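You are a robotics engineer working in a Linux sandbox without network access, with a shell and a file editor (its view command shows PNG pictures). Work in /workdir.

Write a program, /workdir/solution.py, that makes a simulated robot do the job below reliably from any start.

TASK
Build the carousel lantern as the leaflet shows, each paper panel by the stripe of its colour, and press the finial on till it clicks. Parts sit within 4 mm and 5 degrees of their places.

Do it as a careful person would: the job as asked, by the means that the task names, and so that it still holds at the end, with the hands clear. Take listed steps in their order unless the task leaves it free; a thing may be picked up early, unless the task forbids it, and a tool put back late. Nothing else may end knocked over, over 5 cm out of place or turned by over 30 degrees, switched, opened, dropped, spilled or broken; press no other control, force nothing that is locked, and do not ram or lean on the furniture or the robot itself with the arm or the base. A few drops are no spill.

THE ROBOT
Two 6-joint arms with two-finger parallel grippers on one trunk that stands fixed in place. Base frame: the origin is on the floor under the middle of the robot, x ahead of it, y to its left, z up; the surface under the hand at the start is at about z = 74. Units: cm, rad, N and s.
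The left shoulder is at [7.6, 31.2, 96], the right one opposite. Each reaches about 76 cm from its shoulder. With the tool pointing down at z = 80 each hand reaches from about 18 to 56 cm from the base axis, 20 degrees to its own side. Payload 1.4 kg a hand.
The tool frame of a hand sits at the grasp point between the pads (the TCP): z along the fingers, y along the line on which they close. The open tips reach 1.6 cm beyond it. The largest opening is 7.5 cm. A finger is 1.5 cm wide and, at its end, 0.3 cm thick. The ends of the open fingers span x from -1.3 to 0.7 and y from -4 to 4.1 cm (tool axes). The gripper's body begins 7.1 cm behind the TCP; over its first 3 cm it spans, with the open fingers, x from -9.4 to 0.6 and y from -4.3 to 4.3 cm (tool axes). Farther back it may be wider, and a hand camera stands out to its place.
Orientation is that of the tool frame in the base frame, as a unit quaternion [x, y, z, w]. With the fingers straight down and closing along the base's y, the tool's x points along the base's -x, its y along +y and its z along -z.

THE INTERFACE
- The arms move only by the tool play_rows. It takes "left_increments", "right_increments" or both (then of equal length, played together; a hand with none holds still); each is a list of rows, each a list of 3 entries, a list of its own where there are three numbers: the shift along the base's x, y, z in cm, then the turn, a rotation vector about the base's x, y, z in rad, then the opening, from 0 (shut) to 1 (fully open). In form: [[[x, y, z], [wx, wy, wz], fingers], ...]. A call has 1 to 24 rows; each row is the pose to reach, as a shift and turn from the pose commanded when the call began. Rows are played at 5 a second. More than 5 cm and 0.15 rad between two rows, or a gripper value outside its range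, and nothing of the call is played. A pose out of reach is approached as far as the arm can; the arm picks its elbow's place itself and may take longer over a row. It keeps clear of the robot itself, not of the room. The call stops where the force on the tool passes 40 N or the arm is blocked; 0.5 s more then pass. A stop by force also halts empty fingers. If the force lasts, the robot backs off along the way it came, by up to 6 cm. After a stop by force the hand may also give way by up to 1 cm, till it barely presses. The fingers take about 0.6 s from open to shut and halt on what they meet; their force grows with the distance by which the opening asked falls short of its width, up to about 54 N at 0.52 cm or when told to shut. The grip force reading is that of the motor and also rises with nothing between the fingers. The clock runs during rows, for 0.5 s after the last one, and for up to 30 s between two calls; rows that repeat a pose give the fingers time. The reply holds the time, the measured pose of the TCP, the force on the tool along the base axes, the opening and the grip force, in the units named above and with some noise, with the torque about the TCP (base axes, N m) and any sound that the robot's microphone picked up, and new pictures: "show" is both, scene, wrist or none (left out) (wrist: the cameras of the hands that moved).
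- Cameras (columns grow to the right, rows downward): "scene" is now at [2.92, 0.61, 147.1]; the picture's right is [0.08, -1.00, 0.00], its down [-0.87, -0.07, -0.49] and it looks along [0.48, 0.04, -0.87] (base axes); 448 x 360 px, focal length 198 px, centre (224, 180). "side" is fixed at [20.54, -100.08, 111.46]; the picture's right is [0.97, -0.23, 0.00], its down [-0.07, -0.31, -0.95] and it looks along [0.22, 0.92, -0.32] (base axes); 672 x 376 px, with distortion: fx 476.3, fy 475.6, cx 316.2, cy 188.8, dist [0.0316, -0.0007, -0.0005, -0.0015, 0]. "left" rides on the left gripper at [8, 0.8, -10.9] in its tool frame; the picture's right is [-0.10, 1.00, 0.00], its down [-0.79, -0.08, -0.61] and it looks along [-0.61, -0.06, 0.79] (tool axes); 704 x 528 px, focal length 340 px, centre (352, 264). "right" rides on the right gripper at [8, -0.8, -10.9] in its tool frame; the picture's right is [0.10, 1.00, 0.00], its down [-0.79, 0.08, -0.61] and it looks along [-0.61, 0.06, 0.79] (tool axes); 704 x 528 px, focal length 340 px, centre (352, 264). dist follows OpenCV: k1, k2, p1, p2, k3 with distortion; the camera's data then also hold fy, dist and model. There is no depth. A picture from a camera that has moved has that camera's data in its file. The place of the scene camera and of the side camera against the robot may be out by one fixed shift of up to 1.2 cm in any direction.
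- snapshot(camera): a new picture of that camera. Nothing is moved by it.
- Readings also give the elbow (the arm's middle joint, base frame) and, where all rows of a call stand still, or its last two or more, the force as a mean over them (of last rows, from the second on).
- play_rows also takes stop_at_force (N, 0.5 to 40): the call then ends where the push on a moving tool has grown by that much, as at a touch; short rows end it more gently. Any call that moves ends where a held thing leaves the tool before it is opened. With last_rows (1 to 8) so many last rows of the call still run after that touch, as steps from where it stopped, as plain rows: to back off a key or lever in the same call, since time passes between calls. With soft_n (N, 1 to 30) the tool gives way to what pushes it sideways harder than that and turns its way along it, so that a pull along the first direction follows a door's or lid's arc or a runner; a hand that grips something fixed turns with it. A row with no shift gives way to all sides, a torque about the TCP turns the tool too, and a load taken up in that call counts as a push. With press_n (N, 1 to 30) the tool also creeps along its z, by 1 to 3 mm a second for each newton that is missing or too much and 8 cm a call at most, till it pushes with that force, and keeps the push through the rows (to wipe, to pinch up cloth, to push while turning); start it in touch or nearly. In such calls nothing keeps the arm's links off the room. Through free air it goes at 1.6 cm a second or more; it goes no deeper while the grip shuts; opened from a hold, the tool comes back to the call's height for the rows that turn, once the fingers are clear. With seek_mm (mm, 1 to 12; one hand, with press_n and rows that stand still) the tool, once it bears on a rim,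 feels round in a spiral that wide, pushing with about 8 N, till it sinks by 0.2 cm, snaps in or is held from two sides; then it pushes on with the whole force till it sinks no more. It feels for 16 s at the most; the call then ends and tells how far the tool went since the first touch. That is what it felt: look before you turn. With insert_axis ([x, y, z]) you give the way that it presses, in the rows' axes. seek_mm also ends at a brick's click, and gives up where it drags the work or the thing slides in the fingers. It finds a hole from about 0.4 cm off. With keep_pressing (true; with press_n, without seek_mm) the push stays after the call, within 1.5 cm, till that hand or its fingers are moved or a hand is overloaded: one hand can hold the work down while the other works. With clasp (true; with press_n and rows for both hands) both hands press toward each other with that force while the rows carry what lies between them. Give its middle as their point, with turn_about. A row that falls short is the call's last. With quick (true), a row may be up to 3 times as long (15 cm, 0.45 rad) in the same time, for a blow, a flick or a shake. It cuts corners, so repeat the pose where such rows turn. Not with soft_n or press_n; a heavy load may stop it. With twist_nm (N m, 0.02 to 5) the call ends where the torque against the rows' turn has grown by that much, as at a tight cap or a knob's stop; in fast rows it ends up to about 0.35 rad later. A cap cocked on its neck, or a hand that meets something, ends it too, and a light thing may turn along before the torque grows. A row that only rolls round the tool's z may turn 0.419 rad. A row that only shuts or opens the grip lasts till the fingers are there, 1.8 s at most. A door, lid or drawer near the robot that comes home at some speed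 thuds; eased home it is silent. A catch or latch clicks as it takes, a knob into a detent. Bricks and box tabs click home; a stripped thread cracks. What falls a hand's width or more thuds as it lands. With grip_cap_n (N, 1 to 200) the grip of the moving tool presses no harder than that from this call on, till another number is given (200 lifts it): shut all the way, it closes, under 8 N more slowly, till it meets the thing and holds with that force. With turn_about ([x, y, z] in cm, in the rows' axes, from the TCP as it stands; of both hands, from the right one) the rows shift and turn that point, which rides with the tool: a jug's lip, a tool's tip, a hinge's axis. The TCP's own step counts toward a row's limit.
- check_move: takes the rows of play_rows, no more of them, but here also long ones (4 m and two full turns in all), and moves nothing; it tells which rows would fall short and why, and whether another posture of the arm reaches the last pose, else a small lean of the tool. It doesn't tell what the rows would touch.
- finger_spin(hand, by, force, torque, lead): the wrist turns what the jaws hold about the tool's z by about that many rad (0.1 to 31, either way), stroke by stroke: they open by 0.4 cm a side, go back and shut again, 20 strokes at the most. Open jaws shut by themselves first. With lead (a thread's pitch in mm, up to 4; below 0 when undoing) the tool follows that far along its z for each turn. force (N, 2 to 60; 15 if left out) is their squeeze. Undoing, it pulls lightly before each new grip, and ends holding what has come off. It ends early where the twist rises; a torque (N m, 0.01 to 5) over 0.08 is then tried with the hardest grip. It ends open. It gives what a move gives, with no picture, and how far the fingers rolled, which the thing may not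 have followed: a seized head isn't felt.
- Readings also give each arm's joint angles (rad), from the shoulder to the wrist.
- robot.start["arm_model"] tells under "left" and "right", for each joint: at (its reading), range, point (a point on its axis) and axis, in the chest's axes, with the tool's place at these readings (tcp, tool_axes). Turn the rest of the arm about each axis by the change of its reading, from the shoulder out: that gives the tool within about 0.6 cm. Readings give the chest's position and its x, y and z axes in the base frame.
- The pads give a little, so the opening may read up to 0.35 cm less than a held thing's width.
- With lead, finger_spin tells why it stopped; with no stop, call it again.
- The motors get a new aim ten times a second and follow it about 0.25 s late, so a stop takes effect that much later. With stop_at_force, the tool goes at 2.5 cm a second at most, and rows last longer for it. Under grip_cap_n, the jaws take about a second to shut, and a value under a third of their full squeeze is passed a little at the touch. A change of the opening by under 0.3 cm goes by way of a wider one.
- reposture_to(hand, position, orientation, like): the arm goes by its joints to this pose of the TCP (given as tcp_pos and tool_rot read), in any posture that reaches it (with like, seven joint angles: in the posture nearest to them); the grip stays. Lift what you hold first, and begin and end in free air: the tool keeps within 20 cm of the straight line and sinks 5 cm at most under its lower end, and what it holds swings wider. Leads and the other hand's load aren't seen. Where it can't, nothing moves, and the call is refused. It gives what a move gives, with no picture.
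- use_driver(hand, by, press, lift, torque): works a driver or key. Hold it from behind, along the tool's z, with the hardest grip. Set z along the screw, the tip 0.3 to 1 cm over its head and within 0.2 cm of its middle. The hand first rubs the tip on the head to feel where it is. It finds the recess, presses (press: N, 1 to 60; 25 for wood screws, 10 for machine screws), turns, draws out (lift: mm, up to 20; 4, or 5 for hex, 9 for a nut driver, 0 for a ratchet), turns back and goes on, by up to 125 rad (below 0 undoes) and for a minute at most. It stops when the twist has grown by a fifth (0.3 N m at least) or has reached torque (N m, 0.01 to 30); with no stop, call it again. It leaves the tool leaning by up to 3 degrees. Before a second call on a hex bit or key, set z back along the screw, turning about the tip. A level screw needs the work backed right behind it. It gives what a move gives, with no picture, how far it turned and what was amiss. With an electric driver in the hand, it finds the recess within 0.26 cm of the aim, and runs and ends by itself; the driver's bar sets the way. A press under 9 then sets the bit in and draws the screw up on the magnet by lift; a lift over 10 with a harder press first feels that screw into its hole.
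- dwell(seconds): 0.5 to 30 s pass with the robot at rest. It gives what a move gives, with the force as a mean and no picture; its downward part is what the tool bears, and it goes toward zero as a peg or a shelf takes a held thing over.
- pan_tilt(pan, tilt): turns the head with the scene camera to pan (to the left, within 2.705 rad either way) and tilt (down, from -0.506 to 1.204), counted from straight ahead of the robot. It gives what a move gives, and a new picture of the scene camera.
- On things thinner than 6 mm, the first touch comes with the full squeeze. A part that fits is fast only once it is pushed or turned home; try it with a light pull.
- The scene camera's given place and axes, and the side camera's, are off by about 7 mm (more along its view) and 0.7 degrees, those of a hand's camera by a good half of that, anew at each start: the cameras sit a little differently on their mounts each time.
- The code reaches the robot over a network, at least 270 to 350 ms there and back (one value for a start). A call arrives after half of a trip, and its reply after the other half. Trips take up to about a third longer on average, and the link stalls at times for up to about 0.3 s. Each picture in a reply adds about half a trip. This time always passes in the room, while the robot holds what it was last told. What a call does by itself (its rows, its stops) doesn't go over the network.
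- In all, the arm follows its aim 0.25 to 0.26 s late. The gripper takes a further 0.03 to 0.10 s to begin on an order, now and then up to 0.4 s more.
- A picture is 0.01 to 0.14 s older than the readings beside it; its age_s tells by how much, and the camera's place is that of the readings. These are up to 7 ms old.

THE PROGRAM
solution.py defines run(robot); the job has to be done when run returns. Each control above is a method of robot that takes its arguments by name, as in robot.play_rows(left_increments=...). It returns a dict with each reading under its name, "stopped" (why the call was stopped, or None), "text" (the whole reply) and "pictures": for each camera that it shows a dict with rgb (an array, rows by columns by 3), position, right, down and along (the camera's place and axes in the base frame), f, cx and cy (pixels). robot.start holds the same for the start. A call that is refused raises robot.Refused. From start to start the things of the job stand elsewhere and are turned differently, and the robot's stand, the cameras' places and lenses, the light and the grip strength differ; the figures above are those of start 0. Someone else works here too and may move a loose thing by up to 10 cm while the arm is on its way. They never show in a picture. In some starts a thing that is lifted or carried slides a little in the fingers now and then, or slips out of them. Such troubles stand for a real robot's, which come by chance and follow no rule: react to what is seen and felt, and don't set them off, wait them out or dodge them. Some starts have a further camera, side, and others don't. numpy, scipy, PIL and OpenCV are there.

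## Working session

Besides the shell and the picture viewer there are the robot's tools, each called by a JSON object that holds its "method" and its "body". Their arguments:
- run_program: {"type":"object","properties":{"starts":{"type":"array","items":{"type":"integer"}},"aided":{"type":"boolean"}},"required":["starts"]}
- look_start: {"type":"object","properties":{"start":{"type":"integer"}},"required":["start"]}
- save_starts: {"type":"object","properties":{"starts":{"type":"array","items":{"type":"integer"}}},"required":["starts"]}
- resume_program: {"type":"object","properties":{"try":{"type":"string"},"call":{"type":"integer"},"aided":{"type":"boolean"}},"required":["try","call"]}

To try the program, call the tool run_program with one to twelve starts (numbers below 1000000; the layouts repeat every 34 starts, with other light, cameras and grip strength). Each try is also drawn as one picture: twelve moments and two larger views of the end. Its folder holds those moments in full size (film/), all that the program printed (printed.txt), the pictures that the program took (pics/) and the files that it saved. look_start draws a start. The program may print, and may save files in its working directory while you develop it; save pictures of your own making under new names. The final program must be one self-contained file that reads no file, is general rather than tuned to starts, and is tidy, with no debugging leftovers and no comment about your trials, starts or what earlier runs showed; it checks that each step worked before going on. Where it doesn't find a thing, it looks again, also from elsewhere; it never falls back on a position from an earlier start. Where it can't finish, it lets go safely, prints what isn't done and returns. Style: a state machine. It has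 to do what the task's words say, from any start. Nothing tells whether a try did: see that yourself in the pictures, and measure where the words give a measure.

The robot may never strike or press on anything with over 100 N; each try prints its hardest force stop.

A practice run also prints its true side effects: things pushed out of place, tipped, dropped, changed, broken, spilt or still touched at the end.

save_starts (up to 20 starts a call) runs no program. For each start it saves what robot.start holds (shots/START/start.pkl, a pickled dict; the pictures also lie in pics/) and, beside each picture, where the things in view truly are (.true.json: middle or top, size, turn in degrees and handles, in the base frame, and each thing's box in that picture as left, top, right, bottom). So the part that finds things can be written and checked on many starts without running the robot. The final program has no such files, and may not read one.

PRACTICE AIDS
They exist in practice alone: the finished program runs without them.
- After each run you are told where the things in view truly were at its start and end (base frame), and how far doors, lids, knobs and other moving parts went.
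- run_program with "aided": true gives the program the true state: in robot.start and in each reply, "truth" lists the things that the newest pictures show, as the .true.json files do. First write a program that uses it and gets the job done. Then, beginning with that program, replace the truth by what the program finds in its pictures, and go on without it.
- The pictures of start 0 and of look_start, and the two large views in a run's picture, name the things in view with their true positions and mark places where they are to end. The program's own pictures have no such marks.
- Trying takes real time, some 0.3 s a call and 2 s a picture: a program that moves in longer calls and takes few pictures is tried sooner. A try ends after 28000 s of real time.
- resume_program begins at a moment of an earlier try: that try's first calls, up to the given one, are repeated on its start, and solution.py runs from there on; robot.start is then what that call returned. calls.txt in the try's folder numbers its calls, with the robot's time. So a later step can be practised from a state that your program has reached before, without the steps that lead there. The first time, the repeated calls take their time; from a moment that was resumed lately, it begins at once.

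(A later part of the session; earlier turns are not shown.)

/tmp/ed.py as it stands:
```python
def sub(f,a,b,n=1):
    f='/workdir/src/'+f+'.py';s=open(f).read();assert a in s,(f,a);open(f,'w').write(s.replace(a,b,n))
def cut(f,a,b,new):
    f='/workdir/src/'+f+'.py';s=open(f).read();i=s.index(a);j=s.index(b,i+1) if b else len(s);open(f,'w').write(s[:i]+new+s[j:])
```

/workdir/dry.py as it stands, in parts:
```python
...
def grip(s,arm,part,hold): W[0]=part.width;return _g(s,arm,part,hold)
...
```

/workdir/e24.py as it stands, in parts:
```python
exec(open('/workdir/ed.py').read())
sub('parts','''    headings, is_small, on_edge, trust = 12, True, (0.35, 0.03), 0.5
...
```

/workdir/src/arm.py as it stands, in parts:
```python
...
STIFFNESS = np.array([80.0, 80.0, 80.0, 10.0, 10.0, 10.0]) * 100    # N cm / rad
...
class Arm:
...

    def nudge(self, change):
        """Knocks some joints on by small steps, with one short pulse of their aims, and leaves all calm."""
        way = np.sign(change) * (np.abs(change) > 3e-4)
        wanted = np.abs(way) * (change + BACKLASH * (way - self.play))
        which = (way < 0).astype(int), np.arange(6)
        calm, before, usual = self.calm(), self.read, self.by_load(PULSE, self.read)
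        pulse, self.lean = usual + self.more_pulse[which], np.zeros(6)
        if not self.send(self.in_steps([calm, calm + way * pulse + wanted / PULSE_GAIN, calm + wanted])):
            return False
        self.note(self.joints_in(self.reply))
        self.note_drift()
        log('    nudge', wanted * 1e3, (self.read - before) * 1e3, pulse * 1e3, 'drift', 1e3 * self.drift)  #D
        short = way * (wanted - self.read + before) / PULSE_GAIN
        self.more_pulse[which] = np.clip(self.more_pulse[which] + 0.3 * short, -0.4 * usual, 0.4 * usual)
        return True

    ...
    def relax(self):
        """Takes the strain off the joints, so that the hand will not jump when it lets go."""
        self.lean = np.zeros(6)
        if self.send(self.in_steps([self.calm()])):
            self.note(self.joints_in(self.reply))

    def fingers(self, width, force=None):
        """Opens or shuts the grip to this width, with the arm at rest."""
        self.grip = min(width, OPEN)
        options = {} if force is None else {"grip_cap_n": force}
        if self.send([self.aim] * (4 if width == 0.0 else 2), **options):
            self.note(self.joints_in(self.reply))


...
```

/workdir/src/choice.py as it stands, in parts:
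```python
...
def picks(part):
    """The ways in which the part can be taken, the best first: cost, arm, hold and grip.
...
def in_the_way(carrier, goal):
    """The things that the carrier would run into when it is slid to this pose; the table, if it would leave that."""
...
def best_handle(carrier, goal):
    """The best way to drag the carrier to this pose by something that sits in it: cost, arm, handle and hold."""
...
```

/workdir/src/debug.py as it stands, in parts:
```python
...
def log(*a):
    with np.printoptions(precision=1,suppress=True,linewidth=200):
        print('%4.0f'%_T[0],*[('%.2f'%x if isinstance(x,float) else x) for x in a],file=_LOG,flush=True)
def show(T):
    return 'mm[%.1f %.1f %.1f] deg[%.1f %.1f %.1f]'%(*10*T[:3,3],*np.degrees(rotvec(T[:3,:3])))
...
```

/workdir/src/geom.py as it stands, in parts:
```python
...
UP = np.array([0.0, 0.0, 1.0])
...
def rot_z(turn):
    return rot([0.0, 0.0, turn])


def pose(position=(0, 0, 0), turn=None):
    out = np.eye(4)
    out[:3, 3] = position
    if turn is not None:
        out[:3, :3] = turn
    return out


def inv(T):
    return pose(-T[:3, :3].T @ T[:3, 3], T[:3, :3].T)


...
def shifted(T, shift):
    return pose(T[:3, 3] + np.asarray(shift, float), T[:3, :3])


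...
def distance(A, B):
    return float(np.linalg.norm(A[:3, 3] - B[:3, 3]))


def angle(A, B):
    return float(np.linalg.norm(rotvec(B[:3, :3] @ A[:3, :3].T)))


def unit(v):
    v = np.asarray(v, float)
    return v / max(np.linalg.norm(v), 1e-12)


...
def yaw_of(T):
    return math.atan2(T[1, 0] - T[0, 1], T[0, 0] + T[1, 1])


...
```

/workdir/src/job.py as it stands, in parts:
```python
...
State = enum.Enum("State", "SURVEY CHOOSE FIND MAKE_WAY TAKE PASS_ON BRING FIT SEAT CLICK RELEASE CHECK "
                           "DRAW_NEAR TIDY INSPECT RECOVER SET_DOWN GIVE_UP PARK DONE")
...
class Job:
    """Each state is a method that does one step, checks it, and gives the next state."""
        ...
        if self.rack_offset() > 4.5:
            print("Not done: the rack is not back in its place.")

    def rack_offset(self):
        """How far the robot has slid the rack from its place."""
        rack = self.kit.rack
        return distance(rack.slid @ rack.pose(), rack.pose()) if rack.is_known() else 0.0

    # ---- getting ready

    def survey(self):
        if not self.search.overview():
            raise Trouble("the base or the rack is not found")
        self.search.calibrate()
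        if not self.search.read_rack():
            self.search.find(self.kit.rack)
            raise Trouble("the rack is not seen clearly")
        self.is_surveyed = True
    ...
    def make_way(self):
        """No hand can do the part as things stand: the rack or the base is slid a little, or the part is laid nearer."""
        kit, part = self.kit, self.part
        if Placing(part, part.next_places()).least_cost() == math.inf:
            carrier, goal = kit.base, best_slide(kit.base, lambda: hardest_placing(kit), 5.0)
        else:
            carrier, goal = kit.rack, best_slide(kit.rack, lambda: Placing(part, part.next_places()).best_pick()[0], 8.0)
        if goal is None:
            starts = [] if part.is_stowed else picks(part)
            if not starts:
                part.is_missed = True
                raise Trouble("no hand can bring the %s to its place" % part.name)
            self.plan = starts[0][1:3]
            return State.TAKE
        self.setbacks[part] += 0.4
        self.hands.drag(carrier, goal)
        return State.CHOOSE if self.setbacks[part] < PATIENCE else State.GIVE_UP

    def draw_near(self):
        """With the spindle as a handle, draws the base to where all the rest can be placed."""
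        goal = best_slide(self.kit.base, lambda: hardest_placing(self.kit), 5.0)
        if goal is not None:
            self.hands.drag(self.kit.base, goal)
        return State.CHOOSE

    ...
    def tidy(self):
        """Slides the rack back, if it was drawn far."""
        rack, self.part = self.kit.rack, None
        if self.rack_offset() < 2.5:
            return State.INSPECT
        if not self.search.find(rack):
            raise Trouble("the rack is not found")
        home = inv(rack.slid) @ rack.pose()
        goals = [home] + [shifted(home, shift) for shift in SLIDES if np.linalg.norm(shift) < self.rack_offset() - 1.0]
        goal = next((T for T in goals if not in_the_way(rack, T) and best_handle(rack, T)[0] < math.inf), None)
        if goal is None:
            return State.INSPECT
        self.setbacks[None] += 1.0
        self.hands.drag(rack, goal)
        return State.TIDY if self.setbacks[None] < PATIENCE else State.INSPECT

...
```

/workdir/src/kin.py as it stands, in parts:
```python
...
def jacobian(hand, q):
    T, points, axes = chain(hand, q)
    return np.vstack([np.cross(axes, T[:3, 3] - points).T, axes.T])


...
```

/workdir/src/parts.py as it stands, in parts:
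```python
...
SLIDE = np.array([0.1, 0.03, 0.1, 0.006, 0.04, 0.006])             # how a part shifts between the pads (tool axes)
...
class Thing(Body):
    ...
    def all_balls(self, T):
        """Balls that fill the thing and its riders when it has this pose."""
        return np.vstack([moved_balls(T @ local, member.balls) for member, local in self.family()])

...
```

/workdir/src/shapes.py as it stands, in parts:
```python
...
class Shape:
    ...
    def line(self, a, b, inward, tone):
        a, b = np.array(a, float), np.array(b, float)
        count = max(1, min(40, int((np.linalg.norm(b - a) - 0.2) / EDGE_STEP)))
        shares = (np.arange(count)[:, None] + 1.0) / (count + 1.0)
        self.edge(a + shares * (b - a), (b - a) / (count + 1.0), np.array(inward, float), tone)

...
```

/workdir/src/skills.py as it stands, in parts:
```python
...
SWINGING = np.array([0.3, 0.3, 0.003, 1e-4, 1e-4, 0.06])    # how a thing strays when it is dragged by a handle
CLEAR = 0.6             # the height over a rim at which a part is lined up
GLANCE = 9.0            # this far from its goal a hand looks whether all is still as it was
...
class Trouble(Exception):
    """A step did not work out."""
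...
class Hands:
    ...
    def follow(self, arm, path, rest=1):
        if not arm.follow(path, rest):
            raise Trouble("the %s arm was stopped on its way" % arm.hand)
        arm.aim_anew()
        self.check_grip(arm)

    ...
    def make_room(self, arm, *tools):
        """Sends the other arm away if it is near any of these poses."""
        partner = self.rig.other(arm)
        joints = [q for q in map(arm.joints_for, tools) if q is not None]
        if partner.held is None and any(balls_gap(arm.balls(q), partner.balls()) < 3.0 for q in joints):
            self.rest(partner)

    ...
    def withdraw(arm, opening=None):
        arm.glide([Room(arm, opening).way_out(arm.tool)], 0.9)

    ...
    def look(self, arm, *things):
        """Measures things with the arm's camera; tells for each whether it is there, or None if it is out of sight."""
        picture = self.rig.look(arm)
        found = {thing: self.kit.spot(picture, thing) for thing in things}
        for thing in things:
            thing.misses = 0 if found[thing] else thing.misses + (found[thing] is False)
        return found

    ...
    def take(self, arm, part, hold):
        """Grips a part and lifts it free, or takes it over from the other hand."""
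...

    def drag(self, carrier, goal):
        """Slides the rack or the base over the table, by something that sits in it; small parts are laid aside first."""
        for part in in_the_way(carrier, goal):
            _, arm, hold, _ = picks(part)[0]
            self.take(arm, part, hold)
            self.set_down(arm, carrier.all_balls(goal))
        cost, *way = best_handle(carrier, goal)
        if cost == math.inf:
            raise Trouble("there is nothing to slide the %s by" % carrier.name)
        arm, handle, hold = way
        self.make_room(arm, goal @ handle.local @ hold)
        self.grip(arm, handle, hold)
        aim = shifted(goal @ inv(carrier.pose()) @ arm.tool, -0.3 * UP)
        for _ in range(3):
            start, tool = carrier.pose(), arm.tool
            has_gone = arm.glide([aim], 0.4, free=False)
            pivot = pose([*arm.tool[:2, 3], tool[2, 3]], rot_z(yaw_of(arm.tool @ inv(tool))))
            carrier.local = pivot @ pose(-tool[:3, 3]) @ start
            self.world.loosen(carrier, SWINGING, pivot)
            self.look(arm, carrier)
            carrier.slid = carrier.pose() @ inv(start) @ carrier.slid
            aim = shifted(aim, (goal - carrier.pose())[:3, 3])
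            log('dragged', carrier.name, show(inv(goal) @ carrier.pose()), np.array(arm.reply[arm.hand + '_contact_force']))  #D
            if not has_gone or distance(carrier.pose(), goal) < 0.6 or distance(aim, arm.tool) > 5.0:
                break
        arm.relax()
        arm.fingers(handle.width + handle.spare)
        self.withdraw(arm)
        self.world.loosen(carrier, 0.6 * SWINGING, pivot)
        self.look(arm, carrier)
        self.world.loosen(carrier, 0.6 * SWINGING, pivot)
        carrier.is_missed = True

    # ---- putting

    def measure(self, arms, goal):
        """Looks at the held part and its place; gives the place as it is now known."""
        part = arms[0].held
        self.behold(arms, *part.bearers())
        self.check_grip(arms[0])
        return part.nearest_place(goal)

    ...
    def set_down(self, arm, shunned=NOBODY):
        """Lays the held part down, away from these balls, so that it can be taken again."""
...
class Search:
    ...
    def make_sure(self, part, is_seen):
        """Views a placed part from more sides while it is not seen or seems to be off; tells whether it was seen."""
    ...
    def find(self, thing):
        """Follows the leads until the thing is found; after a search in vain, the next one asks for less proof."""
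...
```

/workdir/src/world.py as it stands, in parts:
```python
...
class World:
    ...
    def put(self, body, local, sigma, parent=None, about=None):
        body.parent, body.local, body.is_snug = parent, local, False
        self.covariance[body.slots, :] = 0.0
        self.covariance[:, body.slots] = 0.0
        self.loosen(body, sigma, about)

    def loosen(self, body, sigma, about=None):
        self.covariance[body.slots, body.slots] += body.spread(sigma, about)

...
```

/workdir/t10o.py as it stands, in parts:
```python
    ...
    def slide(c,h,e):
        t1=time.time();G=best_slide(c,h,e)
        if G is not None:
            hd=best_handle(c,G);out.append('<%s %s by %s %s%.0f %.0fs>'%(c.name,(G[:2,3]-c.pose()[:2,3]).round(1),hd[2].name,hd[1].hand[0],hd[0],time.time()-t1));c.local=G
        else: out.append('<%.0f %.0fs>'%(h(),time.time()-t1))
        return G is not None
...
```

```bash
cd /workdir && cat ed.py; cat src/world.py | sed -n 1,140p; cat mk.sh; cat dry.py | head -70
```

```text
def sub(f,a,b,n=1):
    f='/workdir/src/'+f+'.py';s=open(f).read();assert a in s,(f,a);open(f,'w').write(s.replace(a,b,n))
def cut(f,a,b,new):
    f='/workdir/src/'+f+'.py';s=open(f).read();i=s.index(a);j=s.index(b,i+1) if b else len(s);open(f,'w').write(s[:i]+new+s[j:])


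# ---------------------------------------------------------------- the estimate of where everything is

STATE_SIZE = 200


class Body:
    """A thing with an uncertain pose, which rides with its parent."""

    def __init__(self, world, name, shape=None):
        self.world, self.name, self.shape = world, name, shape
        self.parent, self.local = None, None
        self.is_snug = False      # it sits so firmly in its parent that the two are measured as one
        self.slots = world.reserve(self, 6)

    def pose(self):
        return self.local if self.parent is None else self.parent.pose() @ self.local

    def jacobian(self):
        J = np.zeros((6, STATE_SIZE)) if self.parent is None else self.parent.jacobian()
        J[:, self.slots] += adjoint(self.pose())
        return J

    def correct(self, step):
        if self.local is not None:
            self.local = self.local @ screw(step[self.slots])

    def is_known(self):
        return self.local is not None and (not isinstance(self.parent, Body) or self.parent.is_known())

    def rides_on(self, node):
        return self is node or self.parent is node or (isinstance(self.parent, Body) and self.parent.rides_on(node))

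    def family(self):
        """The body and all that rides on it, each with its pose in the body's frame."""
        riders = [n for n in self.world.nodes if isinstance(n, Body) and n.parent is self and n.local is not None]
        return [(self, HERE)] + [(b, rider.local @ T) for rider in riders for b, T in rider.family()]

    def spread(self, sigma, about=None):
        """The covariance, in the body's axes, of shifts and turns along the axes of a pose, or its own."""
        A = np.eye(6) if about is None else adjoint(inv(self.pose()) @ about)
        return (A * np.square(sigma)) @ A.T


class World:
    """One Kalman filter over the errors of both arms, their cameras and all things."""

    def __init__(self):
        self.covariance = np.zeros((STATE_SIZE, STATE_SIZE))
        self.nodes, self.arms, self.used = [], [], 0

    def reserve(self, node, size):
        self.nodes.append(node)
        self.used += size
        return slice(self.used - size, self.used)

    def things(self):
        return [n for n in self.nodes if isinstance(n, Body) and n.shape is not None and n.is_known()]

    def put(self, body, local, sigma, parent=None, about=None):
        body.parent, body.local, body.is_snug = parent, local, False
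        self.covariance[body.slots, :] = 0.0
        self.covariance[:, body.slots] = 0.0
        self.loosen(body, sigma, about)

    def loosen(self, body, sigma, about=None):
        self.covariance[body.slots, body.slots] += body.spread(sigma, about)

    def attach(self, body, parent):
        """From now on the body rides with this parent; where it is stays as known."""
        F = np.eye(STATE_SIZE)
        F[body.slots] = self.sensitivity(parent, body)
        body.local = body.pose() if parent is None else inv(parent.pose()) @ body.pose()
        body.parent, body.is_snug = parent, False
        self.covariance = F @ self.covariance @ F.T

    @staticmethod
    def sensitivity(seen_from, body):
        J = body.jacobian() if seen_from is None else body.jacobian() - seen_from.jacobian()
        return adjoint(inv(body.pose())) @ J

    def doubt(self, seen_from, body):
        """The covariance of a body's pose against another node, in the body's axes."""
        H = self.sensitivity(seen_from, body)
        return H @ self.covariance @ H.T + np.diag([1e-6] * 3 + [1e-9] * 3)

    def measure(self, seen_from, body, seen, information, pull):
        """Takes in that the body was seen near the pose `seen`, with this information about it."""
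        total = np.zeros(STATE_SIZE)
        for _ in range(3):
            H = self.sensitivity(seen_from, body)
            here = body.pose() if seen_from is None else inv(seen_from.pose()) @ body.pose()
            PH = self.covariance @ H.T
            gain = PH @ np.linalg.inv(np.eye(6) + information @ H @ PH)
            step = gain @ (pull + information @ (unscrew(inv(here) @ seen) + H @ total)) - total
            for node in self.nodes:
                node.correct(step)
            total += step
        self.covariance -= gain @ information @ PH.T
        self.covariance = (self.covariance + self.covariance.T) / 2


class Solids:
    """The boxes and drums of some bodies, ready for tests of distance and of sight."""

    def __init__(self, placed):
        rows = [np.zeros((0, 16))]
        for shape, T in placed:
            back = inv(T)
            turn = np.tile(back[:3, :3].ravel(), (len(shape.solids), 1))
            rows.append(np.hstack([turn, back[:3, 3] - shape.solids[:, :3], shape.solids[:, 3:]]))
        rows = np.vstack(rows)
        self.turn, self.offset = rows[:, :9].reshape(-1, 3, 3), rows[:, 9:12, None]
        self.half, self.is_round = rows[:, 12:15, None], rows[:, 15] > 0

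    def gap(self, balls):
        """The least room between these solids and some balls (x, y, z, radius)."""
        if len(self.half) == 0 or len(balls) == 0:
            return 99.0
        p = np.abs(self.turn @ balls[:, :3].T + self.offset)
        p[self.is_round, 0] = np.hypot(p[self.is_round, 0], p[self.is_round, 1])
        p[self.is_round, 1] = 0.0
        p -= self.half
        outside = np.sqrt(np.square(np.maximum(p, 0.0)).sum(1))
        return float((outside + np.minimum(p.max(1), 0.0) - balls[:, 3]).min())

    def hide(self, points, eye, grow):
        p = self.turn @ points.T + self.offset
        d = self.turn @ (eye - points).T + 1e-9
        half = np.maximum(self.half + grow, 1e-3)
        near, far = (-half * np.sign(d) - p) / d, (half * np.sign(d) - p) / d
        p, d = p[self.is_round, :2], d[self.is_round, :2]
        a, b = (d * d).sum(1), (p * d).sum(1)
        root = b * b - a * ((p * p).sum(1) - half[self.is_round, 0] ** 2)
        root = np.sign(root) * np.sqrt(np.abs(root))
        near[self.is_round, 0], far[self.is_round, 0] = (-b - root) / a, (root - b) / a
        near, far = near.max(1), far.min(1)
        return ((near < far) & (far > 0.0) & (near < 1.0)).any(0)

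#!/bin/sh
# ./mk.sh d  -> debug build;  ./mk.sh -> final build
cd /workdir; F="src/geom.py src/kin.py src/shapes.py src/world.py src/vision.py src/arm.py src/plan.py src/parts.py src/choice.py src/skills.py src/job.py"
if [ "$1" = d ]; then shift; cat $F src/debug.py $(for m in "$@"; do echo src/$m.py; done) > solution.py; else cat src/head.py $F | grep -v '#D$' > solution.py; fi
python -m py_compile solution.py; wc -l solution.py
# dry run of the whole job with an ideal fake robot (no pictures: all is where the truth says)
import pickle,sys,os,json,time,numpy as np
sys.path.insert(0,'/workdir');os.chdir('/workdir');import tt
s=int(sys.argv[1]);st=pickle.load(open(f'shots/{s}/start.pkl','rb'));TH=tt.things(s)
os.makedirs('/tmp/dry',exist_ok=True);os.chdir('/tmp/dry')
for m in "geom kin shapes world vision arm plan parts choice skills job debug truth".split(): exec(compile(open(f'/workdir/src/{m}.py').read(),f'/workdir/src/{m}.py','exec'))
_LOG=open(f'log{s}.txt','w');FRICTION*=0;DROOP*=0;PULSE*=0;PULSE_GAIN[:]=1
W=[1];J=[None]
class R:
    start=st;Refused=ValueError
    def __init__(r): r.T={h:pose(st[h+'_tcp_pos'],Rotation.from_quat(st[h+'_tool_rot']).as_matrix()) for h in HANDS};r.o=dict(left=7.5,right=7.5);r.t=0;r.n=0;r.pics=0
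    def rep(r):
        job=J[0];_T[0]=r.t
        d=dict(st,text='heard: snap' if job.part is job.kit.finial and job.holder() and job.kit.finial.over(job.kit.finial.places()[0])[1]<.2 and job.kit.finial.over(job.kit.finial.places()[0])[0]<1 else '',stopped=None,t=r.t)
        for h,T in r.T.items():
            q=inverse(h,T);S=SIDE[h]
            d.update({h+'_contact_force':[0,0,0],h+'_tcp_pos':T[:3,3],h+'_tool_rot':Rotation.from_matrix(T[:3,:3]).as_quat(),h+'_joint angles':[-S*q[0],q[1],0,q[2],q[3],S*q[4]+np.pi/2,S*q[5]],h+'_opening':r.o[h]})
        return d
    def play_rows(r,**k):
        for h in r.T:
            rows=k.get(h+'_increments')
            if rows:
                C=r.T[h];P=C;assert len(rows)<=24
                for a,b,c in rows:
                    T=pose(C[:3,3]+a,rot(b)@C[:3,:3]);assert distance(P,T)<=5 and angle(P,T)<=.15,(distance(P,T),angle(P,T));P=T
                r.T[h]=T;r.o[h]=c*7.5 if c>0 else (r.o[h] if getattr(r,h,1)==0 else W[0]-.05);setattr(r,h,c);r.t+=.2*len(rows)+.85;r.n+=1
        return r.rep()
    def check_move(r,**k): return dict(text="")
    def pan_tilt(r,**k): return r.rep()
    def reposture_to(r,**k): return r.rep()
    def snapshot(r,camera):
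        p=dict(st['pictures'][camera])
        if camera!='scene':
            C=r.T[camera]@camera_mount(camera);p.update(position=C[:3,3],right=C[:3,0],down=C[:3,1],along=C[:3,2])
        r.t+=.5;r.pics+=1;return dict(pictures={camera:p},text='')
_g=Hands.grip
def grip(s,arm,part,hold): W[0]=part.width;return _g(s,arm,part,hold)
Hands.grip=grip
Picture.locate=lambda *a,**k:True
Kit.spot=lambda s,p,t:t.is_known()
Kit.discover=lambda *a:False
Kit.sort_panels=lambda *a:None
Thing.is_sure=lambda s:s.is_known()
_K=Kit;rob=R();job=Job.__new__(Job);J[0]=job
def mk(rig):
    global Kit;Kit=_K;return kit_from_truth(rig,TH)
Kit=mk;job.__init__(rob);t0=time.time();job.run()
L=open(f'log{s}.txt').read()
print(s,'sim %.0f calls %d pics %d cpu %.0f'%(rob.t,rob.n,rob.pics,time.time()-t0),'passes',L.count('== PASS'),'drags',L.count('dragged'),'nowatch',L.count('NO WATCH'),[l[13:110] for l in L.split('\n') if 'TROUBLE' in l][:8],flush=True)
```

```bash
cd /workdir && export OMP_NUM_THREADS=1 OPENBLAS_NUM_THREADS=1 && cat > e25.py <<'E'
exec(open('/workdir/ed.py').read())
sub('arm','''    def nudge(self, change):''','''    def haul(self, goal, pull, weight):
        """Takes the tool straight to a pose, led by the give of its joints under this level pull and downward push."""
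        force = pull * unit((goal - self.tool)[:3, 3] * [1.0, 1.0, 0.0]) - weight * UP
        path = self.line([goal], 0.4)
        if path is None:
            return False
        path = [self.joints] * 3 + path
        gives = [min(k + 1, 4) / 4 * force @ jacobian(self.hand, q)[:3] / STIFFNESS for k, q in enumerate(path)]
        return self.follow(np.add(path, gives), free=False)

    def nudge(self, change):''')
cut('skills','''    def drag(self, carrier, goal):''','''    # ---- putting''','''    def drag(self, carrier, goal):
        """Slides the rack or the base over the table, by something that sits in it; small parts are laid aside first.

        Gives that handle, and whether it was seen in its place afterwards.
        """
        for part in in_the_way(carrier, goal):
            _, arm, hold, _ = picks(part)[0]
            self.take(arm, part, hold)
            self.set_down(arm, carrier.all_balls(goal))
        cost, *way = best_handle(carrier, goal)
        if cost == math.inf:
            raise Trouble("there is nothing to slide the %s by" % carrier.name)
        arm, handle, hold = way
        self.make_room(arm, goal @ handle.local @ hold)
        self.grip(arm, handle, hold)
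        carrier.is_missed = True
        aim, grasp = goal @ inv(carrier.pose()) @ arm.tool, inv(arm.tool) @ handle.pose()
        for _ in range(3):
            start, tool = carrier.pose(), arm.tool
            has_gone = arm.haul(aim, *DRAG_FORCES)
            pivot = pose([*arm.tool[:2, 3], tool[2, 3]], rot_z(yaw_of(arm.tool @ inv(tool))))
            carrier.local = pivot @ pose(-tool[:3, 3]) @ start
            self.world.loosen(carrier, SWINGING, pivot)
            self.look(arm, carrier)
            carrier.slid = carrier.pose() @ inv(start) @ carrier.slid
            aim = shifted(aim, (goal - carrier.pose())[:3, 3] * [1.0, 1.0, 0.0])
            log('dragged', carrier.name, show(inv(goal) @ carrier.pose()), np.array(arm.reply[arm.hand + '_contact_force']), 'handle', (arm.tool @ grasp - handle.pose())[:3, 3], np.degrees(angle(arm.tool @ grasp, handle.pose())))  #D
            self.check_handle(arm, handle, grasp)
            if not has_gone or distance(carrier.pose(), goal) < 0.6 or distance(aim, arm.tool) > 5.0:
                break
        arm.relax()
        arm.fingers(handle.width + handle.spare)
        self.withdraw(arm)
        self.world.loosen(carrier, 0.6 * SWINGING, pivot)
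        is_seen = self.look(arm, carrier, handle)[handle]
        self.world.loosen(carrier, 0.6 * SWINGING, pivot)
        return handle, bool(is_seen)

    def check_handle(self, arm, handle, grasp):
        """A handle that has come out of its hole counts as a held part from now on."""
        if handle.fits_snugly and distance(arm.tool @ grasp, handle.pose()) > 2.2:
            handle.home, handle.is_placed, handle.is_stowed = handle.pose(), False, False
            self.world.put(handle, grasp, 3 * SLIDE, arm)
            arm.held = handle
            raise Trouble("the %s has come out of its hole" % handle.name)

''')
sub('skills','''CLEAR = 0.6  ''','''DRAG_FORCES = (6.5, 3.0)                                    # the pull on such a handle, and the push that keeps it in
CLEAR = 0.6  ''')
sub('job','''        self.hands.drag(carrier, goal)
''','''        self.slide(carrier, goal)
''')
sub('job','''            self.hands.drag(self.kit.base, goal)
''','''            self.slide(self.kit.base, goal)
''')
sub('job','''        self.hands.drag(rack, goal)
''','''        self.slide(rack, goal)
''')
sub('job','''    # ---- getting ready
''','''    def slide(self, carrier, goal):
        """Drags the rack or the base, and sees that a part of the lantern which served as the handle is still in place."""
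        handle, is_seen = self.hands.drag(carrier, goal)
        if handle.is_placed and not self.search.make_sure(handle, is_seen):
            handle.is_placed, handle.is_missed = False, True
            raise Trouble("the %s is no longer in its place" % handle.name)

    # ---- getting ready
''')
E
python e25.py && sed -i 's/FRICTION\*=0;DROOP/STIFFNESS*=1000;FRICTION*=0;DROOP/' dry.py && grep -n "def unit" -A4 src/geom.py && cat > src/short.py <<'E'

_dn=Job.draw_near
def _draw(self):
    _dn(self);self.search.find(self.kit.base);log('BASE',show(self.kit.base.pose()))
    return State.TIDY
Job.draw_near=_draw
Job.inspect=lambda s:State.PARK
E
(timeout 500 python dry.py 30 & timeout 500 python dry.py 24; wait); grep -h "dragged\|TROUBLE" /tmp/dry/log30.txt /tmp/dry/log24.txt
```

```text
109:def unit(v):
110-    v = np.asarray(v, float)
111-    return v / max(np.linalg.norm(v), 1e-12)
112-
113-
The lantern is built and the finial has clicked.
30 sim 946 calls 326 pics 330 cpu 117 passes 2 drags 3 nowatch 0 []
The lantern is built and the finial has clicked.
24 sim 1006 calls 340 pics 334 cpu 137 passes 3 drags 3 nowatch 0 []
 205 dragged base mm[-0.1 -0.0 0.0] deg[0.0 0.0 0.0] [0 0 0] handle [-0. -0. -0.] 0.05
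 734 dragged rack mm[-0.1 0.1 0.0] deg[0.0 -0.0 0.0] [0 0 0] handle [-0. -0. -0.] 0.06
 924 dragged rack mm[-0.0 0.1 0.0] deg[0.0 -0.0 0.0] [0 0 0] handle [-0. -0. -0.] 0.05
 119 dragged rack mm[-0.0 0.1 0.0] deg[0.0 0.0 -0.0] [0 0 0] handle [ 0. -0. -0.] 0.04
 260 dragged base mm[-0.1 -0.1 0.0] deg[0.0 0.0 -0.1] [0 0 0] handle [-0.  0. -0.] 0.04
 983 dragged rack mm[0.0 0.0 0.0] deg[0.0 0.0 -0.0] [0 0 0] handle [ 0. -0. -0.] 0.06
```

```bash
cd /workdir && ./mk.sh d short
```

```text
3483 solution.py
```

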